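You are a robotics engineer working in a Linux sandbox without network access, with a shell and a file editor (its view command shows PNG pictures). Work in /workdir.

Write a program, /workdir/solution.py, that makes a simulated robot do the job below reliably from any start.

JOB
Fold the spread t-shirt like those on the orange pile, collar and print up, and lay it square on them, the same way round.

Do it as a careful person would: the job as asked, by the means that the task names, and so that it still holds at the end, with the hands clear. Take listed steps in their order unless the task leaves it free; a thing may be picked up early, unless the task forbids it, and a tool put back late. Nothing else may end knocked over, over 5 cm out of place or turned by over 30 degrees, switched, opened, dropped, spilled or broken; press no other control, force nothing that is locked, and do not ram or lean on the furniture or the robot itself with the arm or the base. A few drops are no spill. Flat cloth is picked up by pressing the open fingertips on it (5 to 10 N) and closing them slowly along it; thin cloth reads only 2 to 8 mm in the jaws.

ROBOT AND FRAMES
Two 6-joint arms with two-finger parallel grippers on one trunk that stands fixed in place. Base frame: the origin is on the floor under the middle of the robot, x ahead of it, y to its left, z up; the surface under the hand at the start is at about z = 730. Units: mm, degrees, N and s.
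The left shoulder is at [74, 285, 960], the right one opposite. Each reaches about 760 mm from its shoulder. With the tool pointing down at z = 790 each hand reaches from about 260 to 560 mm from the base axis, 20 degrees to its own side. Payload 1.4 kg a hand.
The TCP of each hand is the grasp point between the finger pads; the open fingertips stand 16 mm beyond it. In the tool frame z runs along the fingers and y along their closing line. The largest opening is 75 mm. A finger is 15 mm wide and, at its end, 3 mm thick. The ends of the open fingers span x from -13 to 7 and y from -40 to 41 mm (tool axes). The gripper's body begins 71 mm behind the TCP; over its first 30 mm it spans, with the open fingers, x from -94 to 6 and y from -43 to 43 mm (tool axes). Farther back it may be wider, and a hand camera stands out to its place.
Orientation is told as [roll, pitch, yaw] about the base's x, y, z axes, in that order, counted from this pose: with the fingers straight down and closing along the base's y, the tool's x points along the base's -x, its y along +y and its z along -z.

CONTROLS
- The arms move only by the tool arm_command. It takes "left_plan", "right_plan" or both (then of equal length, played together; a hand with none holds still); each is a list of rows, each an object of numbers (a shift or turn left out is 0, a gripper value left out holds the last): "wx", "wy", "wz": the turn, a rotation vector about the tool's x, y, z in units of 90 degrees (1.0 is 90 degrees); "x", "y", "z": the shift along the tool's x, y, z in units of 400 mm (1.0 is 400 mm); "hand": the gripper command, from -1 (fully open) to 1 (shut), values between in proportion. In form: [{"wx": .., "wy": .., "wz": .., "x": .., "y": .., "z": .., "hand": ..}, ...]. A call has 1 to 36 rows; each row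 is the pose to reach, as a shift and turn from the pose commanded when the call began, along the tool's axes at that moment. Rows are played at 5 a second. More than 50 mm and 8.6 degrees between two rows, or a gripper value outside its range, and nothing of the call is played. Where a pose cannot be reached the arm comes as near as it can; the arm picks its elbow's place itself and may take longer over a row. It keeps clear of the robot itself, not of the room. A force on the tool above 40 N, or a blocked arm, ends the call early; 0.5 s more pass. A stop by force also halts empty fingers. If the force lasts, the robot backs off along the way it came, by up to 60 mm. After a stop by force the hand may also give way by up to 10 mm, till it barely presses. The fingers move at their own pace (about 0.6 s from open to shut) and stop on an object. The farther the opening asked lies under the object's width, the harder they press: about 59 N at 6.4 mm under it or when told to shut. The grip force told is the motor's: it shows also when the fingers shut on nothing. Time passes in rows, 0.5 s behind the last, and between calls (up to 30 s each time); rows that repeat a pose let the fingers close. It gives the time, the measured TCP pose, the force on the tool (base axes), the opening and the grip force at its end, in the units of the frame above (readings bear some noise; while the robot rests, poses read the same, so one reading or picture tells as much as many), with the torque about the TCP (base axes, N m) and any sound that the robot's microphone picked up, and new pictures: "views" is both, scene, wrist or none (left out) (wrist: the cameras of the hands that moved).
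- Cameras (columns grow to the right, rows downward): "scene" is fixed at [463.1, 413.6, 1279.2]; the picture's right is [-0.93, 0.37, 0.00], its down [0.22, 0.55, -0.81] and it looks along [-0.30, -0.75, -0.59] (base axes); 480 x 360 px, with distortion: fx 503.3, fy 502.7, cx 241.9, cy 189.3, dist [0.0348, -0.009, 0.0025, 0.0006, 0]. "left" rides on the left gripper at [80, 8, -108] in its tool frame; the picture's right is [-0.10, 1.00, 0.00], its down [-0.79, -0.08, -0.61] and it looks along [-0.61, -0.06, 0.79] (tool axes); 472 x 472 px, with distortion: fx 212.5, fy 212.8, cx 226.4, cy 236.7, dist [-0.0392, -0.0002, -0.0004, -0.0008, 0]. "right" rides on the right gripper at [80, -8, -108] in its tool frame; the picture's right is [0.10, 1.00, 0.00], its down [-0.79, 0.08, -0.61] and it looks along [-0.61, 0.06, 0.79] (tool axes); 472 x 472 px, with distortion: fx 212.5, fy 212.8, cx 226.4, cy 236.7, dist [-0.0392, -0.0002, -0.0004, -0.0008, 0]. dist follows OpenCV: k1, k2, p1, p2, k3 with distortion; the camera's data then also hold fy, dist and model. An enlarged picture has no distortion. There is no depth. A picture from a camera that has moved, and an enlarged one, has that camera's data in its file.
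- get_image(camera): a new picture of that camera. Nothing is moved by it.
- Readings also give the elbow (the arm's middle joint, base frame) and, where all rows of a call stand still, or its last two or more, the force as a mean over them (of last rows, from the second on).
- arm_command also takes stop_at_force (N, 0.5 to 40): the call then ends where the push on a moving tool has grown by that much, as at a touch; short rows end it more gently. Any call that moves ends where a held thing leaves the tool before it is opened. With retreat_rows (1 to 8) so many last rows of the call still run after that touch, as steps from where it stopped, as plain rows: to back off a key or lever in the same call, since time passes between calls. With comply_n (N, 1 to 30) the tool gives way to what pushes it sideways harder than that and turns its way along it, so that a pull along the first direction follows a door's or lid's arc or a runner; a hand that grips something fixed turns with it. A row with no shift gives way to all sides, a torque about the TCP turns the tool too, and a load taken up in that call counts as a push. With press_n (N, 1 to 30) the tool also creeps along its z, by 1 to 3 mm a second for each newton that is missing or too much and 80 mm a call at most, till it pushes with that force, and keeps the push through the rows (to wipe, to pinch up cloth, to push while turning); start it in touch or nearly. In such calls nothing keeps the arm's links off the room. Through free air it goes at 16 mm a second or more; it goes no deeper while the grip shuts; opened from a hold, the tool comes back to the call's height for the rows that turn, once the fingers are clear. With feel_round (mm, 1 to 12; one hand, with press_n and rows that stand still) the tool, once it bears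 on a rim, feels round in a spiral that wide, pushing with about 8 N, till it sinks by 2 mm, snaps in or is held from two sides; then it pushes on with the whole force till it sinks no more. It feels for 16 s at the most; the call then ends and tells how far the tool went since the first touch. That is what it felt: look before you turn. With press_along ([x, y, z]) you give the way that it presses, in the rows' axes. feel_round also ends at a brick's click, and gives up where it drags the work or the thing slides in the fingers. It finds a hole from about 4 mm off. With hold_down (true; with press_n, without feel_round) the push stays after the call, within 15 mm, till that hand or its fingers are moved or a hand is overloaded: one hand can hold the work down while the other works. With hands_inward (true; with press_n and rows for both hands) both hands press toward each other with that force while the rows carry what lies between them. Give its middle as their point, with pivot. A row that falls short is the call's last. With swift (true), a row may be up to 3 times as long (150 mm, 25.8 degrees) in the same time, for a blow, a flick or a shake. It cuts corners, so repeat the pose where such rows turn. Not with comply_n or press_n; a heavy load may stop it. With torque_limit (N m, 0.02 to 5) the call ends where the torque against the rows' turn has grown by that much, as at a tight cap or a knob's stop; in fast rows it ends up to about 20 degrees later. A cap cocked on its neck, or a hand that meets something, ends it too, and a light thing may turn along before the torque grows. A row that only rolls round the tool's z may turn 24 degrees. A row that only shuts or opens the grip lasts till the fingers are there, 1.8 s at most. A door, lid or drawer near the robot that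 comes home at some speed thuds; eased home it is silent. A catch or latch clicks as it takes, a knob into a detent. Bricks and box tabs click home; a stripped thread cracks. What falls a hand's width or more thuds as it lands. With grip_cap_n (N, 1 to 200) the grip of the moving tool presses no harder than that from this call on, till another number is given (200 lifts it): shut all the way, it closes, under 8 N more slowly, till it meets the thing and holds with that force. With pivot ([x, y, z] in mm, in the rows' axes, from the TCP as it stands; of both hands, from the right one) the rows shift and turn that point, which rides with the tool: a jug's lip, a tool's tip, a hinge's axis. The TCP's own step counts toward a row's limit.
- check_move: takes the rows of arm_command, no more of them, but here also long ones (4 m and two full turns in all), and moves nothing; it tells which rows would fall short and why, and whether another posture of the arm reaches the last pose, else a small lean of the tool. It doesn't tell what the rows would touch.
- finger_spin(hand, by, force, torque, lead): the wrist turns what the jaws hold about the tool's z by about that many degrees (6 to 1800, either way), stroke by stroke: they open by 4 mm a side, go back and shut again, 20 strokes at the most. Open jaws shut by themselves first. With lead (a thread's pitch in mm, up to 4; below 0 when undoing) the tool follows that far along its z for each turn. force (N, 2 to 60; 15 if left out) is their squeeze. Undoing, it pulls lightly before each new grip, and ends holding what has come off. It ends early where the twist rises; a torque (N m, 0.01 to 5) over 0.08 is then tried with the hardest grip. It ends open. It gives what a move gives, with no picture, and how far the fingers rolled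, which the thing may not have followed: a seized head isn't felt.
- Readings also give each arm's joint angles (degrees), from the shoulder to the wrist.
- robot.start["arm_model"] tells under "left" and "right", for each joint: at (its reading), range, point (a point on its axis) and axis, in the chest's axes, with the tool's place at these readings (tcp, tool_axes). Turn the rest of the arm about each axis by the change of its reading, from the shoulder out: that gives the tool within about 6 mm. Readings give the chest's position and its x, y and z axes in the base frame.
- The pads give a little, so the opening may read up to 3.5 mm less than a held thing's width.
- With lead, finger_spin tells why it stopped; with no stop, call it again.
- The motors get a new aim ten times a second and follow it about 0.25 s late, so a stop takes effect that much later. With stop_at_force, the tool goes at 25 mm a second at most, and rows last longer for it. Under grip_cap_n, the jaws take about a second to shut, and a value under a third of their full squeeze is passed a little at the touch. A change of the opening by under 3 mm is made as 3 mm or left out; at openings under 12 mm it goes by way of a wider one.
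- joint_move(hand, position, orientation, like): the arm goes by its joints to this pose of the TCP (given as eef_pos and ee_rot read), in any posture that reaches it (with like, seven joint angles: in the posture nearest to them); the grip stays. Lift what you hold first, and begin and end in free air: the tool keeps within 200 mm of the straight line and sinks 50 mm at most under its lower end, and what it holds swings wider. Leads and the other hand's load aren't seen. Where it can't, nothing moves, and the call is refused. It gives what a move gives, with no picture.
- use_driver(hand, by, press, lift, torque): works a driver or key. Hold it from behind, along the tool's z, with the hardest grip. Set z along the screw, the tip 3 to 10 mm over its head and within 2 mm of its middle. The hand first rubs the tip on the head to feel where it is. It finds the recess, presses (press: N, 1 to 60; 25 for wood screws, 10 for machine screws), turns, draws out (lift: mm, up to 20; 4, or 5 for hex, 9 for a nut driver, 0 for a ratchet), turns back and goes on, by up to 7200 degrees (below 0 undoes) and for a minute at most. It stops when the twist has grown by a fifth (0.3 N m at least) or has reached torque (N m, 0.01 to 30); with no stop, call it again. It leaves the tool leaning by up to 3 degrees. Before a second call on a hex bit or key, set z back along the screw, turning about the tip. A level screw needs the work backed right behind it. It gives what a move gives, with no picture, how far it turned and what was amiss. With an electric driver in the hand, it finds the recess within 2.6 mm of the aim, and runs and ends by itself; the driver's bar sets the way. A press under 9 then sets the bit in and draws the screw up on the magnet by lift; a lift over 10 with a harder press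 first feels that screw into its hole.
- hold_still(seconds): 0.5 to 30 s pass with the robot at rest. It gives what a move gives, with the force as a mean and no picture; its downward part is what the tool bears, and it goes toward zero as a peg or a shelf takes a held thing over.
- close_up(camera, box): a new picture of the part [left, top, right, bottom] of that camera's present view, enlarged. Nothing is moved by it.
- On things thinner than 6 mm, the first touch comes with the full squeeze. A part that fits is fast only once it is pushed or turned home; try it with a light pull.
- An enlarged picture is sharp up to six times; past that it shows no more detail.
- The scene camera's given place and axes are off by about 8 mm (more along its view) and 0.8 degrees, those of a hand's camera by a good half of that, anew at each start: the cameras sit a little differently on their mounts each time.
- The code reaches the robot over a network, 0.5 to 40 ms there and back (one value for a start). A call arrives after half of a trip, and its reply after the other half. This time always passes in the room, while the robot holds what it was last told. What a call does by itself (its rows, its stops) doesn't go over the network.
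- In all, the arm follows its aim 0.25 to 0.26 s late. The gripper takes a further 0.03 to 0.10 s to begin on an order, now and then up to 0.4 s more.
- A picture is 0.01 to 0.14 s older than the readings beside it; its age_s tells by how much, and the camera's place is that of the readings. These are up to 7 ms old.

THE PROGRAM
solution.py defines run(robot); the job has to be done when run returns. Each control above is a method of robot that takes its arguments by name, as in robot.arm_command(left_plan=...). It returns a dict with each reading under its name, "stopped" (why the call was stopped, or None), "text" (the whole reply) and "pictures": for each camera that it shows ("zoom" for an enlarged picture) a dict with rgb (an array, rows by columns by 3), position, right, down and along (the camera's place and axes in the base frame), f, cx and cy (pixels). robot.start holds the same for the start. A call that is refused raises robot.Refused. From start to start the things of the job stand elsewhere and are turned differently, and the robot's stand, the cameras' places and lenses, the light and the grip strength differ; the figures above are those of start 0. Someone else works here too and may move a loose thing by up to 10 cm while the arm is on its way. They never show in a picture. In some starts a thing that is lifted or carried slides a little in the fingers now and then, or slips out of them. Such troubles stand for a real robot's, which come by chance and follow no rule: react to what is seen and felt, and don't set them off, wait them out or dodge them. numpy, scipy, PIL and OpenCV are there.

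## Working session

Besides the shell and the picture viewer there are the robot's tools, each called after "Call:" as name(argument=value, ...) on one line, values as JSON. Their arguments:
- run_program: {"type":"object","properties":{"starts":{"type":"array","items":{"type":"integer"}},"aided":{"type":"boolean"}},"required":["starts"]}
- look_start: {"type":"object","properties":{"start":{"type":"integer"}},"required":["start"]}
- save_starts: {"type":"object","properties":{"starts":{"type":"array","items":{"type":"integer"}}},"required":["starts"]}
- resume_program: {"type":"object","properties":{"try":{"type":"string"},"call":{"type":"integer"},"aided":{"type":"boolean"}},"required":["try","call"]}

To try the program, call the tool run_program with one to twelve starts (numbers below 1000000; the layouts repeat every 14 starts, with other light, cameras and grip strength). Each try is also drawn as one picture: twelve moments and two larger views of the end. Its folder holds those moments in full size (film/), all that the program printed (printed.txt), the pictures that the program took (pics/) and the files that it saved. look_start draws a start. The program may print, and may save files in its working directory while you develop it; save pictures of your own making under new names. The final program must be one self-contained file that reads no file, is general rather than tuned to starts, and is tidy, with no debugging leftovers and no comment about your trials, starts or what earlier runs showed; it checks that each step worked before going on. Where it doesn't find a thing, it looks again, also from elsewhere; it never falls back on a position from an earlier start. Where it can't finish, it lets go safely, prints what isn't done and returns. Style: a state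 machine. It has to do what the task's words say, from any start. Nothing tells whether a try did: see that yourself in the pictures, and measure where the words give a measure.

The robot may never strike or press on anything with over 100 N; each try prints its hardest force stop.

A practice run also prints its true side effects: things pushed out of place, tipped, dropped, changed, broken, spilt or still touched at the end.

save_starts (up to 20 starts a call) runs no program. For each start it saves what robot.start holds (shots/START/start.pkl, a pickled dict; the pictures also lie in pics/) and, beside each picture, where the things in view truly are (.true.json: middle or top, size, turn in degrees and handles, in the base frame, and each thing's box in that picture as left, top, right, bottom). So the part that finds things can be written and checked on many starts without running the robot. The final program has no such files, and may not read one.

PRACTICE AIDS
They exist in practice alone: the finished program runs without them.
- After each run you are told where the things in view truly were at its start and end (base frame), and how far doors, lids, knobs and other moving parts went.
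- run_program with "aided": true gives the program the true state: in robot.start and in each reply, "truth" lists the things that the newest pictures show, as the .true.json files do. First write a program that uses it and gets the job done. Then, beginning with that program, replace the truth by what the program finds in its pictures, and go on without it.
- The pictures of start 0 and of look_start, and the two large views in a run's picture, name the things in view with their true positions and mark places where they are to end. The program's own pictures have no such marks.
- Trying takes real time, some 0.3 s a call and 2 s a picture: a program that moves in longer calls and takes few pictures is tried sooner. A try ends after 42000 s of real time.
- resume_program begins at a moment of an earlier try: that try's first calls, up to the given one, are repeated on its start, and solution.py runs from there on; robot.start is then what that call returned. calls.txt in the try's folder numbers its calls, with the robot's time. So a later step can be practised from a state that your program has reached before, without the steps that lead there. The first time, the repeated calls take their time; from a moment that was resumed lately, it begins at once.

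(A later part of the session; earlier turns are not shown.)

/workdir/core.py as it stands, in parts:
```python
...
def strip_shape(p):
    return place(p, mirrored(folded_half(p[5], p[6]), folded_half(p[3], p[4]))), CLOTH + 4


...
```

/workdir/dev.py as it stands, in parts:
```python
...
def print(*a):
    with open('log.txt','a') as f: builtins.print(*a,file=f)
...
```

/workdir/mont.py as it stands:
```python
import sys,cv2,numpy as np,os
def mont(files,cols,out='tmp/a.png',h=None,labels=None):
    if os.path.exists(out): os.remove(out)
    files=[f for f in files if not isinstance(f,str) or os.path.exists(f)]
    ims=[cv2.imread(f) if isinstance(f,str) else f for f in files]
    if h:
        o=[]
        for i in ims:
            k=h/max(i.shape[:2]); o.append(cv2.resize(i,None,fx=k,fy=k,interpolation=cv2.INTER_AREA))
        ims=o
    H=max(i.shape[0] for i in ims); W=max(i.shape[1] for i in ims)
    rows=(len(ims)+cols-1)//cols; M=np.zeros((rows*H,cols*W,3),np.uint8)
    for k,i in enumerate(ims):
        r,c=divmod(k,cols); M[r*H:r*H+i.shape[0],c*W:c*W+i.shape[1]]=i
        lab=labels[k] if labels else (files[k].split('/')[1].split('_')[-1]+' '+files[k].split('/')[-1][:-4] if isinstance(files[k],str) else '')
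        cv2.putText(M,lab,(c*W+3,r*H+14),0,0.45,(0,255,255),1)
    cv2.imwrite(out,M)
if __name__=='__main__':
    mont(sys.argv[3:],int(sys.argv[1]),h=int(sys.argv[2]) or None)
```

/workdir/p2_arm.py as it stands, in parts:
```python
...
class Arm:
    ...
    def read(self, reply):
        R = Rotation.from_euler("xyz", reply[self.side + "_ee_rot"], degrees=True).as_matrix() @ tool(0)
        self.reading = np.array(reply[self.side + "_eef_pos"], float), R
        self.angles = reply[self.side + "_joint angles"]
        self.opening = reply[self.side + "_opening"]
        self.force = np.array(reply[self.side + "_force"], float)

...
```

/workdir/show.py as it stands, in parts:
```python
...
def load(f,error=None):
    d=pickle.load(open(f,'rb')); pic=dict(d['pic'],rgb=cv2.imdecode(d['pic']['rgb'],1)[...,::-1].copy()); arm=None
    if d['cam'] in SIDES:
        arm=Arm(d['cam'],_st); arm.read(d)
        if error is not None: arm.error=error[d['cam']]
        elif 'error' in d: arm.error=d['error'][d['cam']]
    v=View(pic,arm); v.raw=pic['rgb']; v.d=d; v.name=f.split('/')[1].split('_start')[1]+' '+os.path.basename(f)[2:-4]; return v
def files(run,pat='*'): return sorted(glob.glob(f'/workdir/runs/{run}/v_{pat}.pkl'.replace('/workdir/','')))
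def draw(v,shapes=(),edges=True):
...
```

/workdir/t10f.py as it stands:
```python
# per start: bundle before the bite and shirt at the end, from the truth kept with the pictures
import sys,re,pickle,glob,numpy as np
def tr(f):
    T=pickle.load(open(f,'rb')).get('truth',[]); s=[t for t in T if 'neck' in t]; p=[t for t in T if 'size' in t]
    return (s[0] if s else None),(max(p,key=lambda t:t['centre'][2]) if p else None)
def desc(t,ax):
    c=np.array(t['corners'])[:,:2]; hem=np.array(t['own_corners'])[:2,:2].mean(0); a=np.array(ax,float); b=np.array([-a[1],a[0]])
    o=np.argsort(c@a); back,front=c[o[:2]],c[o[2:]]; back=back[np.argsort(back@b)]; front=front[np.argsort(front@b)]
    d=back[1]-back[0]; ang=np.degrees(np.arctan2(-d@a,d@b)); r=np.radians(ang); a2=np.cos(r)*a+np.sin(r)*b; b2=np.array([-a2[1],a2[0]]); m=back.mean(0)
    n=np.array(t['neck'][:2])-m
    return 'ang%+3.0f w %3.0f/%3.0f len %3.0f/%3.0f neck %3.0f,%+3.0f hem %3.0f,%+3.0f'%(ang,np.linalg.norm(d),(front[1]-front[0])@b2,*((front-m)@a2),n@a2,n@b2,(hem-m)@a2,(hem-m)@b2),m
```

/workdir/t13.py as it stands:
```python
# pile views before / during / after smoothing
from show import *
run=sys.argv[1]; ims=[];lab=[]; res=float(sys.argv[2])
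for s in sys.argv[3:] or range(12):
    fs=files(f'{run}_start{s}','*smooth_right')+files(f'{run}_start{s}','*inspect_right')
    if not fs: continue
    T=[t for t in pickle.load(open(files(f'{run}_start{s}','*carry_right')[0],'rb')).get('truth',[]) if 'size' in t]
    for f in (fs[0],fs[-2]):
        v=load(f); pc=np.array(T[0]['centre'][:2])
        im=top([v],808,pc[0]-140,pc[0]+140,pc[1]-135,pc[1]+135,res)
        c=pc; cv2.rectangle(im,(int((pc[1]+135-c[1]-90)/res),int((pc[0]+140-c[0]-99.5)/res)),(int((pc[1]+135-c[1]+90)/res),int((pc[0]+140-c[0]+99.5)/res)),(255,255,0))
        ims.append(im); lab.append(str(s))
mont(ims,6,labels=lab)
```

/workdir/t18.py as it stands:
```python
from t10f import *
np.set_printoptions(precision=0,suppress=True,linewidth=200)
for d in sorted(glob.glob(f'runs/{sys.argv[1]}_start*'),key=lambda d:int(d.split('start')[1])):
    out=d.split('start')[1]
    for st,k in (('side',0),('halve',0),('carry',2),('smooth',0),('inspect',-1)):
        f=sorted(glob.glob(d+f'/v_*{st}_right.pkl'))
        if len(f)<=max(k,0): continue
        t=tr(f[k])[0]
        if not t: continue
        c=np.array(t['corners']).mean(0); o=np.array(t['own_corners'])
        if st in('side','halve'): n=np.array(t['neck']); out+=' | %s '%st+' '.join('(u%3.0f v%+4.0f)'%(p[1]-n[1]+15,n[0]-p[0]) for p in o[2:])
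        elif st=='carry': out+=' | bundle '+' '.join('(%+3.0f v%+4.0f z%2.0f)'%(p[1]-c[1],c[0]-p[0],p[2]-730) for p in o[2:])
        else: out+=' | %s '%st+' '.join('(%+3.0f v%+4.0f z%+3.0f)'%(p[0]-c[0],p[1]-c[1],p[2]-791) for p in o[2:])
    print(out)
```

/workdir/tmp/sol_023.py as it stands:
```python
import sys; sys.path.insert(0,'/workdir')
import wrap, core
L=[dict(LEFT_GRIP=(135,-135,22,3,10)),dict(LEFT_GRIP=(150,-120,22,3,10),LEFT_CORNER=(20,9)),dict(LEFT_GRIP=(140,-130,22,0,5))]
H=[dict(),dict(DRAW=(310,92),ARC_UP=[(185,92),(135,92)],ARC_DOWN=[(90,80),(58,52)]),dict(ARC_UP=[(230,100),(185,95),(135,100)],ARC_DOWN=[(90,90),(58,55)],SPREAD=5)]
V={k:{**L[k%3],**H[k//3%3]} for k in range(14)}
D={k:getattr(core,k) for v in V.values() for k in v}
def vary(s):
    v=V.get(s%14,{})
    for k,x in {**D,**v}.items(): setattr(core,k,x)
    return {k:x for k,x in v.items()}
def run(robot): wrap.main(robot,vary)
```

Call:
run_program(starts=[56,57,30,73,46,61,76,49,78,79,80,53], aided=true)

```text
start 56: the program ran to its end; ended at 218 s after 186 calls; force stops 0; side effects: none; picture: runs/023_start56/film.png
truly, at the start (base frame, mm): orange t-shirt middle [420.0, -46.0, 732.0], its own corners (two of the hem, then the upper outer ends) [[610.0, -215.0, 732.0], [639.0, 84.0, 733.0], [342.0, 193.0, 733.0], [297.0, -265.0, 733.0]], the middle of its top edge [241.0, -28.0, 732.0], 100% lying open; folded orange t-shirt middle [312.0, -521.0, 781.0], turned -90.0 degrees; folded orange t-shirt middle [318.0, -523.0, 760.0], turned -89.0 degrees; folded orange t-shirt middle [312.0, -518.0, 740.0], turned -91.0 degrees
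truly, at the end (base frame, mm): orange t-shirt middle [299.0, -509.0, 802.0], its own corners (two of the hem, then the upper outer ends) [[408.0, -477.0, 800.0], [419.0, -540.0, 795.0], [305.0, -464.0, 807.0], [310.0, -501.0, 795.0]], the middle of its top edge [372.0, -516.0, 799.0], 30% lying open; folded orange t-shirt middle [307.0, -521.0, 781.0], turned -91.0 degrees; folded orange t-shirt middle [314.0, -523.0, 760.0], turned -89.0 degrees; folded orange t-shirt middle [308.0, -517.0, 740.0], turned -92.0 degrees
end None t=218 real=4319

start 57: the program ran to its end; ended at 253 s after 229 calls; force stops 0; side effects: none; picture: runs/023_start57/film.png
truly, at the start (base frame, mm): orange t-shirt middle [494.0, 42.0, 732.0], its own corners (two of the hem, then the upper outer ends) [[702.0, -105.0, 732.0], [697.0, 196.0, 732.0], [389.0, 270.0, 733.0], [397.0, -190.0, 733.0]], the middle of its top edge [314.0, 39.0, 732.0], 100% lying open; folded orange t-shirt middle [412.0, -371.0, 781.0], turned -90.0 degrees; folded orange t-shirt middle [419.0, -373.0, 760.0], turned -89.0 degrees; folded orange t-shirt middle [413.0, -368.0, 740.0], turned -91.0 degrees
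truly, at the end (base frame, mm): orange t-shirt middle [389.0, -360.0, 803.0], its own corners (two of the hem, then the upper outer ends) [[501.0, -343.0, 802.0], [486.0, -374.0, 802.0], [395.0, -323.0, 806.0], [332.0, -356.0, 797.0]], the middle of its top edge [459.0, -344.0, 802.0], 29% lying open; folded orange t-shirt middle [411.0, -369.0, 781.0], turned -91.0 degrees; folded orange t-shirt middle [418.0, -371.0, 760.0], turned -90.0 degrees; folded orange t-shirt middle [412.0, -366.0, 740.0], turned -92.0 degrees
halve: the fingers did not catch the cloth
end None t=253 real=4224

start 30: the program ran to its end; ended at 252 s after 228 calls; force stops 0; side effects: none; picture: runs/023_start30/film.png
truly, at the start (base frame, mm): orange t-shirt middle [397.0, 90.0, 732.0], its own corners (two of the hem, then the upper outer ends) [[622.0, -29.0, 732.0], [578.0, 269.0, 732.0], [264.0, 303.0, 733.0], [331.0, -152.0, 733.0]], the middle of its top edge [219.0, 64.0, 732.0], 100% lying open; folded orange t-shirt middle [312.0, -321.0, 781.0], turned -90.0 degrees; folded orange t-shirt middle [319.0, -323.0, 760.0], turned -89.0 degrees; folded orange t-shirt middle [313.0, -318.0, 740.0], turned -91.0 degrees
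truly, at the end (base frame, mm): orange t-shirt middle [456.0, 67.0, 737.0], its own corners (two of the hem, then the upper outer ends) [[467.0, 252.0, 746.0], [501.0, 264.0, 743.0], [384.0, -21.0, 737.0], [488.0, -24.0, 750.0]], the middle of its top edge [437.0, -107.0, 732.0], 49% lying open; folded orange t-shirt middle [312.0, -321.0, 781.0], turned -90.0 degrees; folded orange t-shirt middle [319.0, -323.0, 760.0], turned -89.0 degrees; folded orange t-shirt middle [313.0, -318.0, 740.0], turned -91.0 degrees
halve: the shirt has been moved
halve: the shirt has been moved
halve: the shirt has been moved
halve: the shirt has been moved
halve: the shirt has been moved
Not done: the shirt is only partly folded
end None t=252 real=3784

start 73: the program ran to its end; ended at 206 s after 179 calls; force stops 0; side effects: none; picture: runs/023_start73/film.png
truly, at the start (base frame, mm): orange t-shirt middle [526.0, 88.0, 732.0], its own corners (two of the hem, then the upper outer ends) [[709.0, -89.0, 732.0], [750.0, 209.0, 732.0], [457.0, 329.0, 733.0], [395.0, -127.0, 733.0]], the middle of its top edge [348.0, 112.0, 732.0], 100% lying open; folded orange t-shirt middle [412.0, -321.0, 781.0], turned -90.0 degrees; folded orange t-shirt middle [419.0, -323.0, 760.0], turned -89.0 degrees; folded orange t-shirt middle [413.0, -318.0, 740.0], turned -91.0 degrees
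truly, at the end (base frame, mm): orange t-shirt middle [397.0, -317.0, 803.0], its own corners (two of the hem, then the upper outer ends) [[500.0, -286.0, 801.0], [495.0, -342.0, 798.0], [417.0, -273.0, 807.0], [381.0, -326.0, 796.0]], the middle of its top edge [478.0, -302.0, 796.0], 27% lying open; folded orange t-shirt middle [412.0, -321.0, 781.0], turned -90.0 degrees; folded orange t-shirt middle [419.0, -323.0, 760.0], turned -89.0 degrees; folded orange t-shirt middle [413.0, -318.0, 740.0], turned -91.0 degrees
end None t=206 real=3978

start 46: the program ran to its end; ended at 202 s after 180 calls; force stops 0; side effects: none; picture: runs/023_start46/film.png
truly, at the start (base frame, mm): orange t-shirt middle [416.0, -57.0, 732.0], its own corners (two of the hem, then the upper outer ends) [[636.0, -185.0, 732.0], [604.0, 115.0, 733.0], [291.0, 162.0, 733.0], [340.0, -296.0, 733.0]], the middle of its top edge [237.0, -76.0, 732.0], 100% lying open; folded orange t-shirt middle [312.0, -471.0, 781.0], turned -90.0 degrees; folded orange t-shirt middle [318.0, -473.0, 760.0], turned -89.0 degrees; folded orange t-shirt middle [312.0, -468.0, 740.0], turned -91.0 degrees
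truly, at the end (base frame, mm): orange t-shirt middle [305.0, -468.0, 802.0], its own corners (two of the hem, then the upper outer ends) [[414.0, -439.0, 801.0], [419.0, -504.0, 796.0], [321.0, -421.0, 815.0], [290.0, -462.0, 796.0]], the middle of its top edge [379.0, -464.0, 797.0], 30% lying open; folded orange t-shirt middle [311.0, -472.0, 781.0], turned -90.0 degrees; folded orange t-shirt middle [312.0, -468.0, 740.0], turned -91.0 degrees
end None t=202 real=3717

start 61: the program ran to its end; ended at 209 s after 175 calls; force stops 0; side effects: none; picture: runs/023_start61/film.png
truly, at the start (base frame, mm): orange t-shirt middle [509.0, 101.0, 732.0], its own corners (two of the hem, then the upper outer ends) [[728.0, -29.0, 732.0], [699.0, 271.0, 732.0], [386.0, 321.0, 733.0], [431.0, -138.0, 733.0]], the middle of its top edge [330.0, 84.0, 732.0], 100% lying open; folded orange t-shirt middle [412.0, -371.0, 781.0], turned -90.0 degrees; folded orange t-shirt middle [418.0, -373.0, 760.0], turned -89.0 degrees; folded orange t-shirt middle [412.0, -368.0, 740.0], turned -91.0 degrees
truly, at the end (base frame, mm): orange t-shirt middle [392.0, -355.0, 802.0], its own corners (two of the hem, then the upper outer ends) [[501.0, -313.0, 800.0], [506.0, -368.0, 803.0], [406.0, -322.0, 801.0], [334.0, -334.0, 810.0]], the middle of its top edge [466.0, -340.0, 798.0], 30% lying open; folded orange t-shirt middle [412.0, -371.0, 781.0], turned -90.0 degrees; folded orange t-shirt middle [418.0, -373.0, 760.0], turned -89.0 degrees; folded orange t-shirt middle [412.0, -368.0, 740.0], turned -91.0 degrees
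end None t=209 real=3965

start 76: the program ran to its end; ended at 226 s after 193 calls; force stops 0; side effects: none; picture: runs/023_start76/film.png
truly, at the start (base frame, mm): orange t-shirt middle [501.0, 123.0, 732.0], its own corners (two of the hem, then the upper outer ends) [[678.0, -60.0, 732.0], [729.0, 237.0, 732.0], [440.0, 366.0, 733.0], [363.0, -87.0, 733.0]], the middle of its top edge [324.0, 153.0, 732.0], 100% lying open; folded orange t-shirt middle [412.0, -321.0, 781.0], turned -90.0 degrees; folded orange t-shirt middle [418.0, -323.0, 760.0], turned -89.0 degrees; folded orange t-shirt middle [412.0, -318.0, 740.0], turned -91.0 degrees
truly, at the end (base frame, mm): orange t-shirt middle [397.0, -307.0, 803.0], its own corners (two of the hem, then the upper outer ends) [[489.0, -289.0, 802.0], [489.0, -334.0, 798.0], [432.0, -262.0, 805.0], [378.0, -325.0, 796.0]], the middle of its top edge [484.0, -290.0, 806.0], 27% lying open; folded orange t-shirt middle [412.0, -321.0, 781.0], turned -90.0 degrees; folded orange t-shirt middle [418.0, -323.0, 760.0], turned -89.0 degrees; folded orange t-shirt middle [412.0, -318.0, 740.0], turned -91.0 degrees
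end None t=226 real=4191

start 49: the program ran to its end; ended at 200 s after 177 calls; force stops 0; side effects: none; picture: runs/023_start49/film.png
truly, at the start (base frame, mm): orange t-shirt middle [429.0, 78.0, 732.0], its own corners (two of the hem, then the upper outer ends) [[627.0, -81.0, 732.0], [641.0, 219.0, 732.0], [338.0, 312.0, 733.0], [318.0, -148.0, 733.0]], the middle of its top edge [249.0, 86.0, 732.0], 100% lying open; folded orange t-shirt middle [312.0, -371.0, 781.0], turned -90.0 degrees; folded orange t-shirt middle [318.0, -373.0, 760.0], turned -89.0 degrees; folded orange t-shirt middle [312.0, -368.0, 740.0], turned -91.0 degrees
truly, at the end (base frame, mm): orange t-shirt middle [292.0, -368.0, 803.0], its own corners (two of the hem, then the upper outer ends) [[402.0, -348.0, 802.0], [399.0, -406.0, 802.0], [314.0, -329.0, 809.0], [246.0, -337.0, 800.0]], the middle of its top edge [370.0, -368.0, 797.0], 28% lying open; folded orange t-shirt middle [312.0, -371.0, 781.0], turned -90.0 degrees; folded orange t-shirt middle [318.0, -373.0, 760.0], turned -89.0 degrees; folded orange t-shirt middle [312.0, -368.0, 740.0], turned -91.0 degrees
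end None t=200 real=3586

start 78: the program ran to its end; ended at 221 s after 190 calls; force stops 0; side effects: none; picture: runs/023_start78/film.png
truly, at the start (base frame, mm): orange t-shirt middle [467.0, -4.0, 732.0], its own corners (two of the hem, then the upper outer ends) [[635.0, -195.0, 732.0], [700.0, 99.0, 732.0], [418.0, 242.0, 733.0], [319.0, -207.0, 733.0]], the middle of its top edge [291.0, 35.0, 732.0], 100% lying open; folded orange t-shirt middle [362.0, -421.0, 781.0], turned -90.0 degrees; folded orange t-shirt middle [368.0, -423.0, 760.0], turned -89.0 degrees; folded orange t-shirt middle [362.0, -418.0, 740.0], turned -91.0 degrees
truly, at the end (base frame, mm): orange t-shirt middle [348.0, -417.0, 803.0], its own corners (two of the hem, then the upper outer ends) [[454.0, -399.0, 802.0], [453.0, -444.0, 805.0], [373.0, -373.0, 811.0], [311.0, -411.0, 796.0]], the middle of its top edge [424.0, -416.0, 797.0], 28% lying open; folded orange t-shirt middle [362.0, -421.0, 781.0], turned -90.0 degrees; folded orange t-shirt middle [368.0, -423.0, 760.0], turned -89.0 degrees; folded orange t-shirt middle [362.0, -418.0, 740.0], turned -91.0 degrees
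end None t=221 real=4119

start 79: the program ran to its end; ended at 204 s after 185 calls; force stops 0; side effects: none; picture: runs/023_start79/film.png
truly, at the start (base frame, mm): orange t-shirt middle [432.0, -45.0, 732.0], its own corners (two of the hem, then the upper outer ends) [[616.0, -221.0, 732.0], [655.0, 78.0, 733.0], [362.0, 197.0, 733.0], [302.0, -260.0, 733.0]], the middle of its top edge [254.0, -21.0, 732.0], 100% lying open; folded orange t-shirt middle [312.0, -471.0, 781.0], turned -90.0 degrees; folded orange t-shirt middle [318.0, -473.0, 760.0], turned -89.0 degrees; folded orange t-shirt middle [312.0, -468.0, 740.0], turned -91.0 degrees
truly, at the end (base frame, mm): orange t-shirt middle [295.0, -466.0, 802.0], its own corners (two of the hem, then the upper outer ends) [[397.0, -452.0, 801.0], [405.0, -500.0, 800.0], [312.0, -441.0, 805.0], [287.0, -457.0, 796.0]], the middle of its top edge [372.0, -467.0, 797.0], 30% lying open
end None t=204 real=3883

start 80: the program ran to its end; ended at 199 s after 174 calls; force stops 0; side effects: none; picture: runs/023_start80/film.png
truly, at the start (base frame, mm): orange t-shirt middle [481.0, -89.0, 732.0], its own corners (two of the hem, then the upper outer ends) [[695.0, -227.0, 732.0], [677.0, 73.0, 732.0], [366.0, 134.0, 733.0], [394.0, -325.0, 733.0]], the middle of its top edge [301.0, -100.0, 732.0], 100% lying open; folded orange t-shirt middle [362.0, -521.0, 781.0], turned -90.0 degrees; folded orange t-shirt middle [368.0, -523.0, 760.0], turned -89.0 degrees; folded orange t-shirt middle [362.0, -518.0, 740.0], turned -91.0 degrees
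truly, at the end (base frame, mm): orange t-shirt middle [352.0, -508.0, 803.0], its own corners (two of the hem, then the upper outer ends) [[454.0, -477.0, 802.0], [460.0, -512.0, 802.0], [364.0, -467.0, 813.0], [298.0, -477.0, 800.0]], the middle of its top edge [420.0, -484.0, 802.0], 28% lying open; folded orange t-shirt middle [362.0, -521.0, 781.0], turned -90.0 degrees; folded orange t-shirt middle [368.0, -523.0, 760.0], turned -89.0 degrees; folded orange t-shirt middle [362.0, -518.0, 740.0], turned -91.0 degrees
end None t=199 real=3865

start 53: the program ran to its end; ended at 216 s after 186 calls; force stops 0; side effects: none; picture: runs/023_start53/film.png
truly, at the start (base frame, mm): orange t-shirt middle [479.0, 92.0, 732.0], its own corners (two of the hem, then the upper outer ends) [[618.0, -120.0, 732.0], [723.0, 162.0, 732.0], [465.0, 344.0, 733.0], [303.0, -88.0, 733.0]], the middle of its top edge [310.0, 156.0, 732.0], 100% lying open; folded orange t-shirt middle [362.0, -371.0, 781.0], turned -90.0 degrees; folded orange t-shirt middle [368.0, -373.0, 760.0], turned -89.0 degrees; folded orange t-shirt middle [362.0, -368.0, 740.0], turned -91.0 degrees
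truly, at the end (base frame, mm): orange t-shirt middle [343.0, -368.0, 802.0], its own corners (two of the hem, then the upper outer ends) [[447.0, -340.0, 804.0], [447.0, -396.0, 801.0], [364.0, -343.0, 800.0], [304.0, -333.0, 800.0]], the middle of its top edge [419.0, -352.0, 804.0], 30% lying open; folded orange t-shirt middle [362.0, -371.0, 781.0], turned -90.0 degrees; folded orange t-shirt middle [368.0, -373.0, 760.0], turned -89.0 degrees; folded orange t-shirt middle [362.0, -368.0, 740.0], turned -91.0 degrees
end None t=216 real=3805
```

```bash
cd /workdir; python3 t16.py 023 | cut -c1-11,88-170; python3 t10.py 023; python3 t18.py 023 | sed 's/| side.*| halve/| halve/; s/| smooth.*| insp/| insp/'; python3 t13.py 023 1.25 56 57 73 46 61 76 49 78 79 80 53; cp tmp/a.png tmp/b.png;  python3 stage.py 023 carry 1.25
```

```text
_start30 l  moved 16.6 side -2.5 tilt 16 F [-1. -1.  8.] [ 1. -6. 11.] op 0.0 0.0 FAIL
_start30 l  moved 18.7 side -3.2 tilt 14 F [-4.  5.  8.] [ 0. -4. 11.] op 3.1 3.1 
_start30 l  moved 13.1 side -0.7 tilt 12 F [-1.  2.  8.] [ 2. -5. 11.] op 3.7 3.7 
_start30 l  moved 15.0 side -1.3 tilt 12 F [-0. -0.  8.] [ 1. -4. 12.] op 3.4 3.4 
_start30 l  moved 14.6 side -1.4 tilt 10 F [ 2. -1.  9.] [-0. -2. 10.] op 3.4 3.4 
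_start30 l  moved 14.2 side -0.7 tilt  8 F [-2.  1.  8.] [ 2. -6. 12.] op 3.4 3.4 
_start46 l  moved 19.4 side -3.6 tilt 14 F [-1. -1.  7.] [ 2. -5. 10.] op 2.1 2.1 
_start46 r  moved 11.9 side -2.6 tilt 19 F [-4. -3.  8.] [ 2. -1. 11.] op 2.1 2.1 
_start49 l  moved 17.4 side -2.2 tilt 12 F [-1.  1.  8.] [ 2. -6. 11.] op 2.8 2.8 
_start49 r  moved 10.3 side -1.7 tilt 15 F [-2. -2.  8.] [4. 1. 9.] op 2.8 2.8 
_start53 l  moved 12.8 side -2.0 tilt 14 F [ 1. -0.  8.] [ 3. -5.  8.] op 1.6 1.6 
_start53 r  moved 12.1 side -2.9 tilt 20 F [-3. -2.  8.] [ 4. -1. 10.] op 3.1 3.1 
_start56 l  moved 18.3 side -2.2 tilt 16 F [-3.  2.  8.] [ 0. -4. 12.] op 2.7 2.7 
_start56 r  moved 13.1 side -4.1 tilt 23 F [-1. -1. 10.] [ 2. -1. 14.] op 2.7 2.7 
_start57 l  moved 18.7 side -1.3 tilt 12 F [-2.  1.  7.] [ 1. -6. 10.] op 0.0 0.0 FAIL
_start57 l  moved 18.7 side -1.5 tilt 12 F [-3.  3.  7.] [ 1. -5. 11.] op 0.0 0.0 FAIL
_start57 l  moved 24.0 side -3.0 tilt 12 F [ 1. -0.  6.] [ 1. -5. 11.] op 0.0 0.0 FAIL
_start57 l  moved 17.6 side -2.1 tilt 12 F [0. 0. 9.] [ 1. -5. 11.] op 2.0 2.0 
_start57 r  moved 12.1 side -2.1 tilt 15 F [3. 1. 7.] [ 1. -1.  9.] op 2.9 2.9 
_start61 l  moved 16.1 side -2.5 tilt 14 F [-1. -1. 11.] [-0. -4. 12.] op 2.0 1.8 
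_start61 r  moved 11.5 side -3.2 tilt 19 F [-4. -2.  8.] [ 3.  0. 10.] op 3.8 3.8 
_start73 l  moved 19.1 side -1.8 tilt 11 F [-1.  1. 10.] [-1. -2. 10.] op 2.6 2.6 
_start73 r  moved 11.8 side -2.2 tilt 13 F [3. 2. 8.] [5. 1. 9.] op 3.5 3.5 
_start76 l  moved 18.5 side -2.0 tilt 13 F [-1. -0.  8.] [-1. -2.  9.] op 2.9 2.9 
_start76 r  moved 14.4 side -1.6 tilt 17 F [3. 0. 9.] [ 5. -1. 10.] op 2.9 2.9 
_start78 l  moved 20.4 side -2.0 tilt 12 F [-4.  3.  6.] [-2. -1.  7.] op 2.3 2.3 
_start78 r  moved 11.4 side -2.3 tilt 15 F [-4. -2.  7.] [ 3. -0.  9.] op 2.7 2.7 
_start79 l  moved 20.9 side -1.6 tilt 13 F [ 2. -1.  8.] [ 1. -5.  8.] op 2.6 2.6 
_start79 r  moved 10.3 side -4.1 tilt 22 F [-5. -2.  8.] [ 4.  0. 10.] op 3.5 3.5 
_start80 l  moved 18.7 side -1.7 tilt 12 F [-4.  2.  8.] [ 0. -6. 10.] op 2.0 2.0 
_start80 r  moved 12.8 side -1.6 tilt 15 F [2. 0. 7.] [ 5.  0. 10.] op 2.7 2.7 
46 B ang+11 w 170/168 len 179/188 neck 170, -3 hem 180, -8 bite  20, +3 | E ang +2 w 161/168 len 192/198 neck 159, +1 hem 194, -5 fold +10, -2 top 829 pile-1
49 B ang +2 w 160/159 len 166/185 neck 160, +5 hem 170,-15 bite  18, +3 | E ang +8 w 160/166 len 177/198 neck 158, -7 hem 185,-25 fold  +2, -2 top 835 pile+0
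53 B ang +8 w 178/161 len 166/175 neck 164, -2 hem 163, -6 bite  18, +3 | E ang +3 w 168/164 len 184/194 neck 160, +6 hem 183, -4 fold  +2, -5 top 832 pile+0
56 B ang +4 w 172/165 len 177/186 neck 164,-10 hem 177, -9 bite  20, +4 | E ang +7 w 165/165 len 188/198 neck 150,-13 hem 190,-12 fold +12, +2 top 830 pile-5
57 B ang +2 w 168/153 len 173/179 neck 163, +9 hem 158, +4 bite  19, +2 | E ang +6 w 166/152 len 181/196 neck 144, +3 hem 176, -6 fold  +8, +0 top 838 pile+0
61 B ang +3 w 172/165 len 185/179 neck 160, +3 hem 175, +9 bite  18, +3 | E ang +6 w 166/163 len 194/195 neck 153, +3 hem 189, +7 fold  +4, +2 top 839 pile+0
73 B ang +8 w 172/169 len 168/177 neck 171,+12 hem 170, -2 bite  19, +3 | E ang +5 w 159/169 len 173/189 neck 160, +2 hem 176,-11 fold +10, +2 top 831 pile+0
76 B ang+19 w 169/157 len 153/171 neck  87, +8 hem 159,-16 bite  20, +2 | E ang +7 w 162/160 len 167/176 neck 169, +8 hem 169,-12 fold +10, +0 top 833 pile+0
78 B ang +9 w 159/158 len 172/183 neck 152, -0 hem 175, -9 bite  18, -1 | E ang +3 w 153/158 len 188/193 neck 158, -6 hem 187,-10 fold  +5, -2 top 829 pile+0
79 B ang +8 w 173/163 len 175/183 neck 164,-12 hem 175,-12 bite  19, +4 | E ang +0 w 166/159 len 188/194 neck 158, -3 hem 185,-12 fold  +3, +6 top 828 pile+0
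80 B ang +3 w 164/157 len 176/173 neck 162,+14 hem 168, +4 bite  19, +2 | E ang+12 w 167/153 len 186/189 neck 149, +7 hem 181, -5 fold +16, -6 top 837 pile+0
30 | halve (u 95 v +65) (u108 v -43)
46 | halve (u 89 v +60) (u107 v -36) | bundle (+11 v +52 z22) (-34 v  +2 z 5) | inspect ( +1 v +51 z+24) (-30 v +10 z +5)
49 | halve (u 95 v +43) (u102 v -58) | bundle (+23 v +45 z15) (-61 v +35 z11) | inspect ( +5 v +43 z+18) (-63 v +35 z +9)
53 | halve (u 86 v +51) (u 84 v -15) | bundle (+11 v +35 z10) (-58 v +37 z 8) | inspect ( +8 v +32 z +9) (-52 v +42 z +9)
56 | halve (u 89 v +70) (u 84 v -17) | bundle ( +3 v +52 z20) ( -9 v +15 z 4) | inspect (-14 v +51 z+16) ( -9 v +14 z +4)
57 | halve (u 89 v +50) (u 98 v -49) | bundle ( +6 v +31 z 9) (-70 v  +4 z12) | inspect (-15 v +41 z+15) (-78 v  +8 z +6)
61 | halve (u 83 v +51) (u 94 v -15) | bundle ( +7 v +30 z16) (-66 v +18 z22) | inspect ( -6 v +36 z+10) (-78 v +24 z+19)
73 | halve (u 91 v +47) (u104 v -58) | bundle (+16 v +49 z13) (-24 v -16 z 5) | inspect ( +5 v +46 z+16) (-31 v  -8 z +5)
76 | halve (u 88 v +50) (u102 v -54) | bundle (+20 v +61 z13) (-27 v -15 z 5) | inspect (+26 v +50 z+14) (-28 v -12 z +5)
78 | halve (u 87 v +46) (u 98 v -58) | bundle (+13 v +54 z16) (-56 v  +1 z 6) | inspect (+12 v +46 z+20) (-50 v  +8 z +5)
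79 | halve (u 84 v +56) (u 82 v -20) | bundle ( +8 v +30 z13) (-27 v +10 z 5) | inspect ( +1 v +29 z+14) (-24 v +13 z +5)
80 | halve (u 91 v +45) (u 85 v -52) | bundle (+10 v +44 z19) (-72 v +27 z 9) | inspect ( -5 v +43 z+22) (-71 v +33 z +9)
```

View /workdir/tmp/b.png

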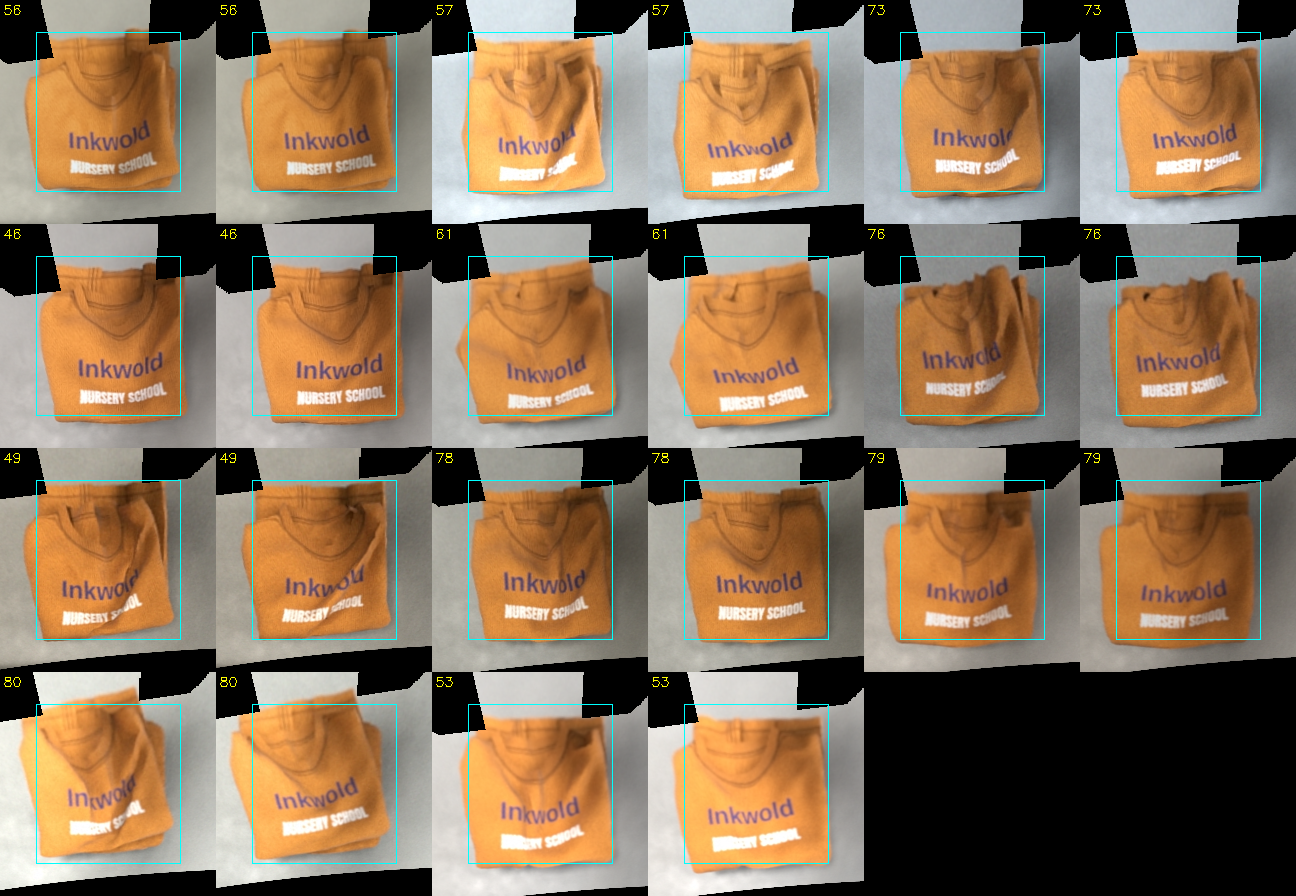

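View /workdir/tmp/a.png

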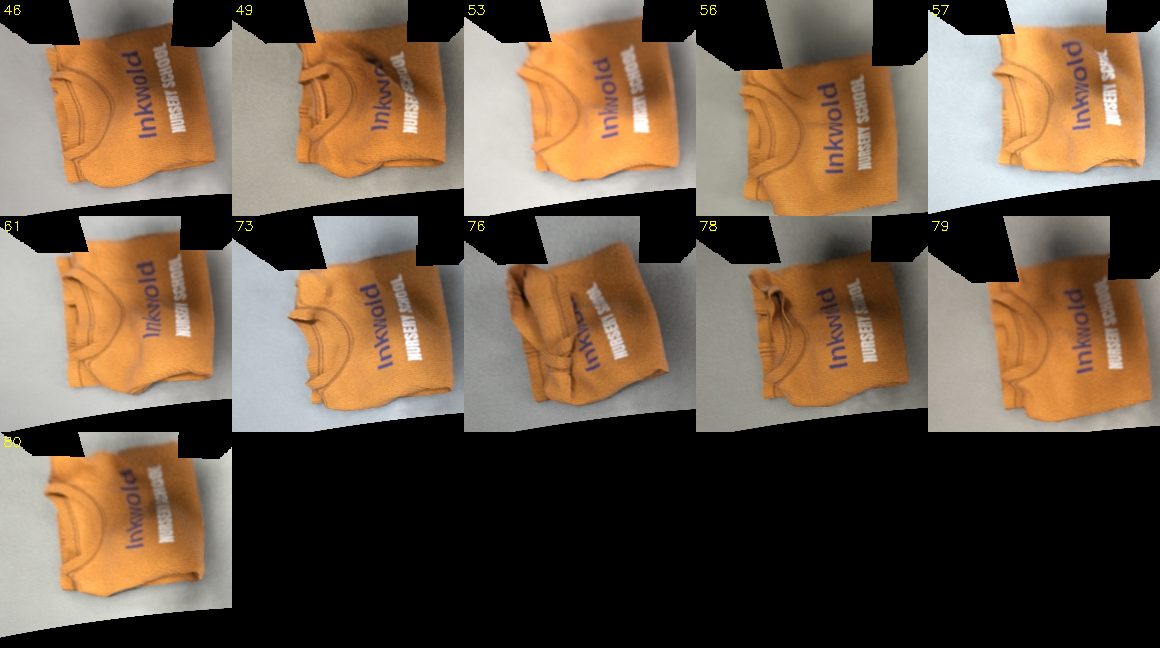

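```bash
cd /workdir
grep -h "> tracked right\|> located\|> forms" runs/023_start30/log.txt | tail -14; for s in 46 49 53 56 57 61 73 76 78 79 80; do echo $s $(sed -n '/== halve/,/== carry/p' runs/023_start$s/log.txt | grep "> tracked right\|> grips\|> hem" | tail -3); done
cat > t19.py <<'E'
from t10f import *
import re
for run in sys.argv[1:]:
  for d in sorted(glob.glob(f'runs/{run}_start*'),key=lambda d:int(d.split('start')[1])):
    f=sorted(glob.glob(d+'/v_*carry_right.pkl')); sc=sorted(glob.glob(d+'/v_*carry_scene.pkl')); g=sorted(glob.glob(d+'/v_*smooth_right.pkl'))
    if not g or len(sc)<2: continue
    p0=tr(f[0])[1]; y=p0['centre'][1]; out=d.split('start')[1]
    L=open(d+'/log.txt').read(); loc=np.array(re.findall(r'> located \[(.*?)\]',L)[-1].split(),float); pile=np.array(re.findall(r'> pile \[(.*?)\]',L)[-1].split(),float)
    out+=' bundle ang true %s seen %+3.0f | pile seen ang %+.1f y %+3.0f x %+3.0f'%(desc(tr(f[2])[0],(0,1))[0][3:6],loc[2]+90,(pile[2]%360)-180,pile[1]-y+np.sin(np.radians(pile[2]))*94,pile[0]-94-p0['centre'][0])
    for x in (sc[-2],sc[-1],g[0]):
        t=tr(x)[0]
        if t: out+=' | hem y%+3.0f neck y%+3.0f mid%+3.0f'%(np.mean(t['own_corners'][:2],0)[1]-y,t['neck'][1]-y,t['centre'][1]-y)
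    print(out,desc(tr(g[0])[0],(1,0))[0][:6])
E
python3 t19.py 022 023
```

```text
  > located [ 499.3 -115.1   92.5   74.    95.    82.6   69.6] 0.93 0.9
  > tracked right [-12.4   2.2  -0.1] 0.24
  > forms ('shift', 0.54) ('side', 0.59) ('halve', 0.97) ('carry', 0.79)
  > located [ 485.7 -115.    91.    77.6   95.5   77.2   69.1] 0.95 0.95
  > tracked right [-11.9   5.8   0.2] 0.24
  > forms ('shift', 0.29) ('side', 0.61) ('halve', 0.99) ('carry', 0.78)
  > located [ 477.5 -115.7   89.3   77.2   93.2   81.2   70.7] 0.88 0.89
  > tracked right [-13.4   4.6   0.3] 0.26
  > forms ('shift', 0.29) ('side', 0.63) ('halve', 0.98) ('carry', 0.76)
  > located [ 465.7 -118.2   88.5   77.1   95.8   81.5   67.7] 0.89 0.88
  > tracked right [-14.9   2.5   0.3] 0.17
  > forms ('shift', 0.29) ('side', 0.65) ('halve', 0.97) ('carry', 0.74)
  > located [ 451.8 -121.8   86.7   77.    95.7   80.6   68.8] 0.91 0.91
  > tracked right [-14.4   0.6   0.2] 0.19
46 > tracked right [-8.1 3.8 0.8] 0.81 > grips [41.1 66.1] [-6. 4.1] [ 35.8 -54.6] [-8.5 4.9] > hem [476.8 110.9 93.8] [-17.3 10.9 3.1] [1.] 89
49 > tracked right [-13.1 2.8 0. ] 0.77 > grips [40.4 52.9] [-9.8 -0.3] [ 38.2 -61.5] [-13.1 2.8] > hem [487.9 104.1 90. ] [-3. 4.1 1.6] [1.] 95
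53 > tracked right [-11.5 -2.4 0.5] 0.88 > grips [37.1 57.5] [-5.9 -0.2] [ 40.8 -62.6] [-11.7 -1.6] > hem [491.1 99.6 91.3] [-7.9 -0.4 -0.7] [1.] 95
56 > tracked right [-3.2 10.7 -0.6] 0.78 > grips [39. 68.] [-1.2 8.1] [ 38. -58.] [-3. 10.] > hem [451.9 104.8 95.2] [-43.8 4.8 2.3] [0.9] 96
57 > tracked right [-15.1 17.2 -3.7] 0.69 > grips [46.1 54. ] [0.7 5. ] [ 36.3 -59.5] [-14.1 12. ] > hem [503.2 95.8 86.9] [12.3 -4.2 -1.2] [1.] 93
61 > tracked right [-8.6 14.4 -0.7] 0.94 > grips [37.3 71.8] [-6.5 8. ] [ 35.8 -57.3] [-8.3 13.5] > hem [490.9 95.7 93.6] [ 5.9 -4.3 0.4] [1.] 75
73 > tracked right [-21.1 0.1 -0.1] 0.68 > grips [33.8 52.8] [-2.7 9.6] [ 34.4 -60.8] [-21.1 -0. ] > hem [471.6 94.5 93.3] [-11.8 -5.5 2.3] [1.] 95
76 > tracked right [-16.6 -2.5 -0.3] 0.81 > grips [37.9 61. ] [-9.6 3. ] [ 37.2 -59. ] [-16.4 -2.9] > hem [469.5 108.3 97.3] [-26. 8.3 5. ] [1.] 99
78 > tracked right [-16.3 1.4 -0. ] 0.74 > grips [35.6 54.9] [-4.8 6.5] [ 37.3 -62.5] [-16.3 1.4] > hem [475.1 102.4 93.2] [-17.8 2.4 3.2] [1.] 100
79 > tracked right [-5.1 5.9 -0.5] 0.66 > grips [41.5 71. ] [-4.6 2.9] [ 38.3 -61.9] [-4.9 5.2] > hem [452.5 94.8 97.7] [-40.5 -5.2 6.7] [1.] 104
80 > tracked right [-9.3 5. -1.1] 0.8 > grips [37.6 66. ] [-2.9 -2.2] [ 37. -61.1] [-9. 3.5] > hem [513.3 102.5 84. ] [21.1 2.5 -2.3] [1.] 74
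30 bundle ang true  +0 seen  +3 | pile seen ang +0.0 y  -5 x  -2 | hem y-26 neck y-23 mid -4 | hem y-24 neck y-24 mid +1 | hem y-24 neck y-21 mid +0 ang -5
46 bundle ang true  +8 seen  +8 | pile seen ang +0.0 y -16 x -12 | hem y -4 neck y+12 mid +3 | hem y -5 neck y+11 mid +2 | hem y -4 neck y+11 mid +2 ang +1
49 bundle ang true  -0 seen  +3 | pile seen ang +1.2 y  +4 x +11 | hem y+13 neck y+22 mid +8 | hem y+12 neck y+17 mid +8 | hem y+12 neck y+17 mid +6 ang +9
53 bundle ang true  -2 seen  -1 | pile seen ang +0.4 y  -1 x  -1 | hem y +4 neck y +7 mid -1 | hem y+12 neck y +9 mid +1 | hem y+10 neck y +9 mid -1 ang +1
54 bundle ang true  +4 seen  +6 | pile seen ang -0.1 y  -4 x  -9 | hem y -6 neck y -5 mid -1 | hem y -7 neck y -9 mid +1 | hem y -4 neck y-10 mid +0 ang +0
57 bundle ang true  +4 seen  +5 | pile seen ang -0.2 y  +0 x  +2 | hem y +1 neck y-11 mid +2 | hem y +4 neck y-15 mid +5 | hem y +8 neck y-13 mid +7 ang +4
59 bundle ang true  +3 seen  +5 | pile seen ang -0.7 y -11 x  -7 | hem y+22 neck y+24 mid+14 | hem y+16 neck y+21 mid+14 | hem y+15 neck y+20 mid+13 ang +4
61 bundle ang true  +4 seen  +4 | pile seen ang -0.2 y -11 x  -4 | hem y+10 neck y +8 mid +3 | hem y +7 neck y +9 mid +6 | hem y +5 neck y +3 mid +4 ang -0
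62 bundle ang true  +2 seen  +3 | pile seen ang -0.1 y  -7 x -10 | hem y+18 neck y+20 mid+10 | hem y +8 neck y+10 mid +9 | hem y+10 neck y+10 mid +9 ang +6
64 bundle ang true  +8 seen  +7 | pile seen ang -0.2 y  -4 x  -4 | hem y +8 neck y +8 mid +3 | hem y +8 neck y +7 mid +5 | hem y +9 neck y +7 mid +5 ang +6
65 bundle ang true  +0 seen  +2 | pile seen ang +1.0 y  +1 x  +1 | hem y +7 neck y+11 mid +5 | hem y +2 neck y +2 mid +6 | hem y +7 neck y +1 mid +5 ang +1
46 bundle ang true +11 seen +11 | pile seen ang -0.1 y -16 x -12 | hem y +8 neck y +9 mid +5 | hem y -1 neck y +7 mid +5 | hem y +0 neck y +4 mid +3 ang +2
49 bundle ang true  +2 seen  +4 | pile seen ang +1.3 y  +4 x +11 | hem y+10 neck y+24 mid +9 | hem y -2 neck y+12 mid +7 | hem y -4 neck y+11 mid +5 ang +8
53 bundle ang true  +8 seen  +7 | pile seen ang +0.2 y  -1 x  -3 | hem y +6 neck y +9 mid +0 | hem y -3 neck y +8 mid +1 | hem y +1 neck y+10 mid +1 ang +3
56 bundle ang true  +4 seen  +5 | pile seen ang -0.3 y  -8 x  -2 | hem y +4 neck y +0 mid +2 | hem y +8 neck y +5 mid+10 | hem y+13 neck y +7 mid+12 ang +7
57 bundle ang true  +2 seen  +3 | pile seen ang -0.2 y  -0 x  +1 | hem y +8 neck y+10 mid +4 | hem y+10 neck y+13 mid +7 | hem y+12 neck y+17 mid +6 ang +6
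61 bundle ang true  +3 seen  +4 | pile seen ang -0.2 y -12 x  -4 | hem y+24 neck y+17 mid +9 | hem y+24 neck y+19 mid+11 | hem y+30 neck y+22 mid+14 ang +6
73 bundle ang true  +8 seen +10 | pile seen ang +0.2 y -10 x  -7 | hem y +5 neck y+18 mid +6 | hem y +4 neck y+13 mid +5 | hem y +6 neck y+18 mid +5 ang +5
76 bundle ang true +19 seen +18 | pile seen ang -0.1 y  -6 x  -9 | hem y +9 neck y+18 mid+12 | hem y +6 neck y+27 mid+12 | hem y +8 neck y+28 mid+12 ang +7
78 bundle ang true  +9 seen +11 | pile seen ang +0.2 y  -8 x  -1 | hem y -4 neck y +1 mid +0 | hem y -6 neck y -2 mid +2 | hem y +0 neck y +2 mid +2 ang +3
79 bundle ang true  +8 seen +10 | pile seen ang +0.9 y  +5 x  -0 | hem y +1 neck y +3 mid +6 | hem y -4 neck y +1 mid +6 | hem y -5 neck y +4 mid +5 ang +0
80 bundle ang true  +3 seen  +8 | pile seen ang +0.7 y  +6 x +12 | hem y+23 neck y+27 mid+11 | hem y+18 neck y+29 mid+11 | hem y+27 neck y+32 mid+12 ang+12
```

```bash
cd /workdir; python3 - <<'E'
from show import *
import re
ims=[];lab=[]
fs=files('023_start30','*halve_right'); L=open('runs/023_start30/log.txt').read()
sh=np.array(re.findall(r'> located \[(.*?)\]',L[L.index('== halve'):])[0].split(),float)
for f in fs[:3]:
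    v=load(f); ims.append(draw(v,[strip_shape(sh)])[:330]); lab.append(v.name)
for s in (76,):
    for f in files(f'023_start{s}','*halve_*')[-6:]:
        v=load(f); ims.append(v.raw[...,::-1][:330]); lab.append(v.name)
mont(ims,3,labels=lab)
E
```

```text
(no output)
```

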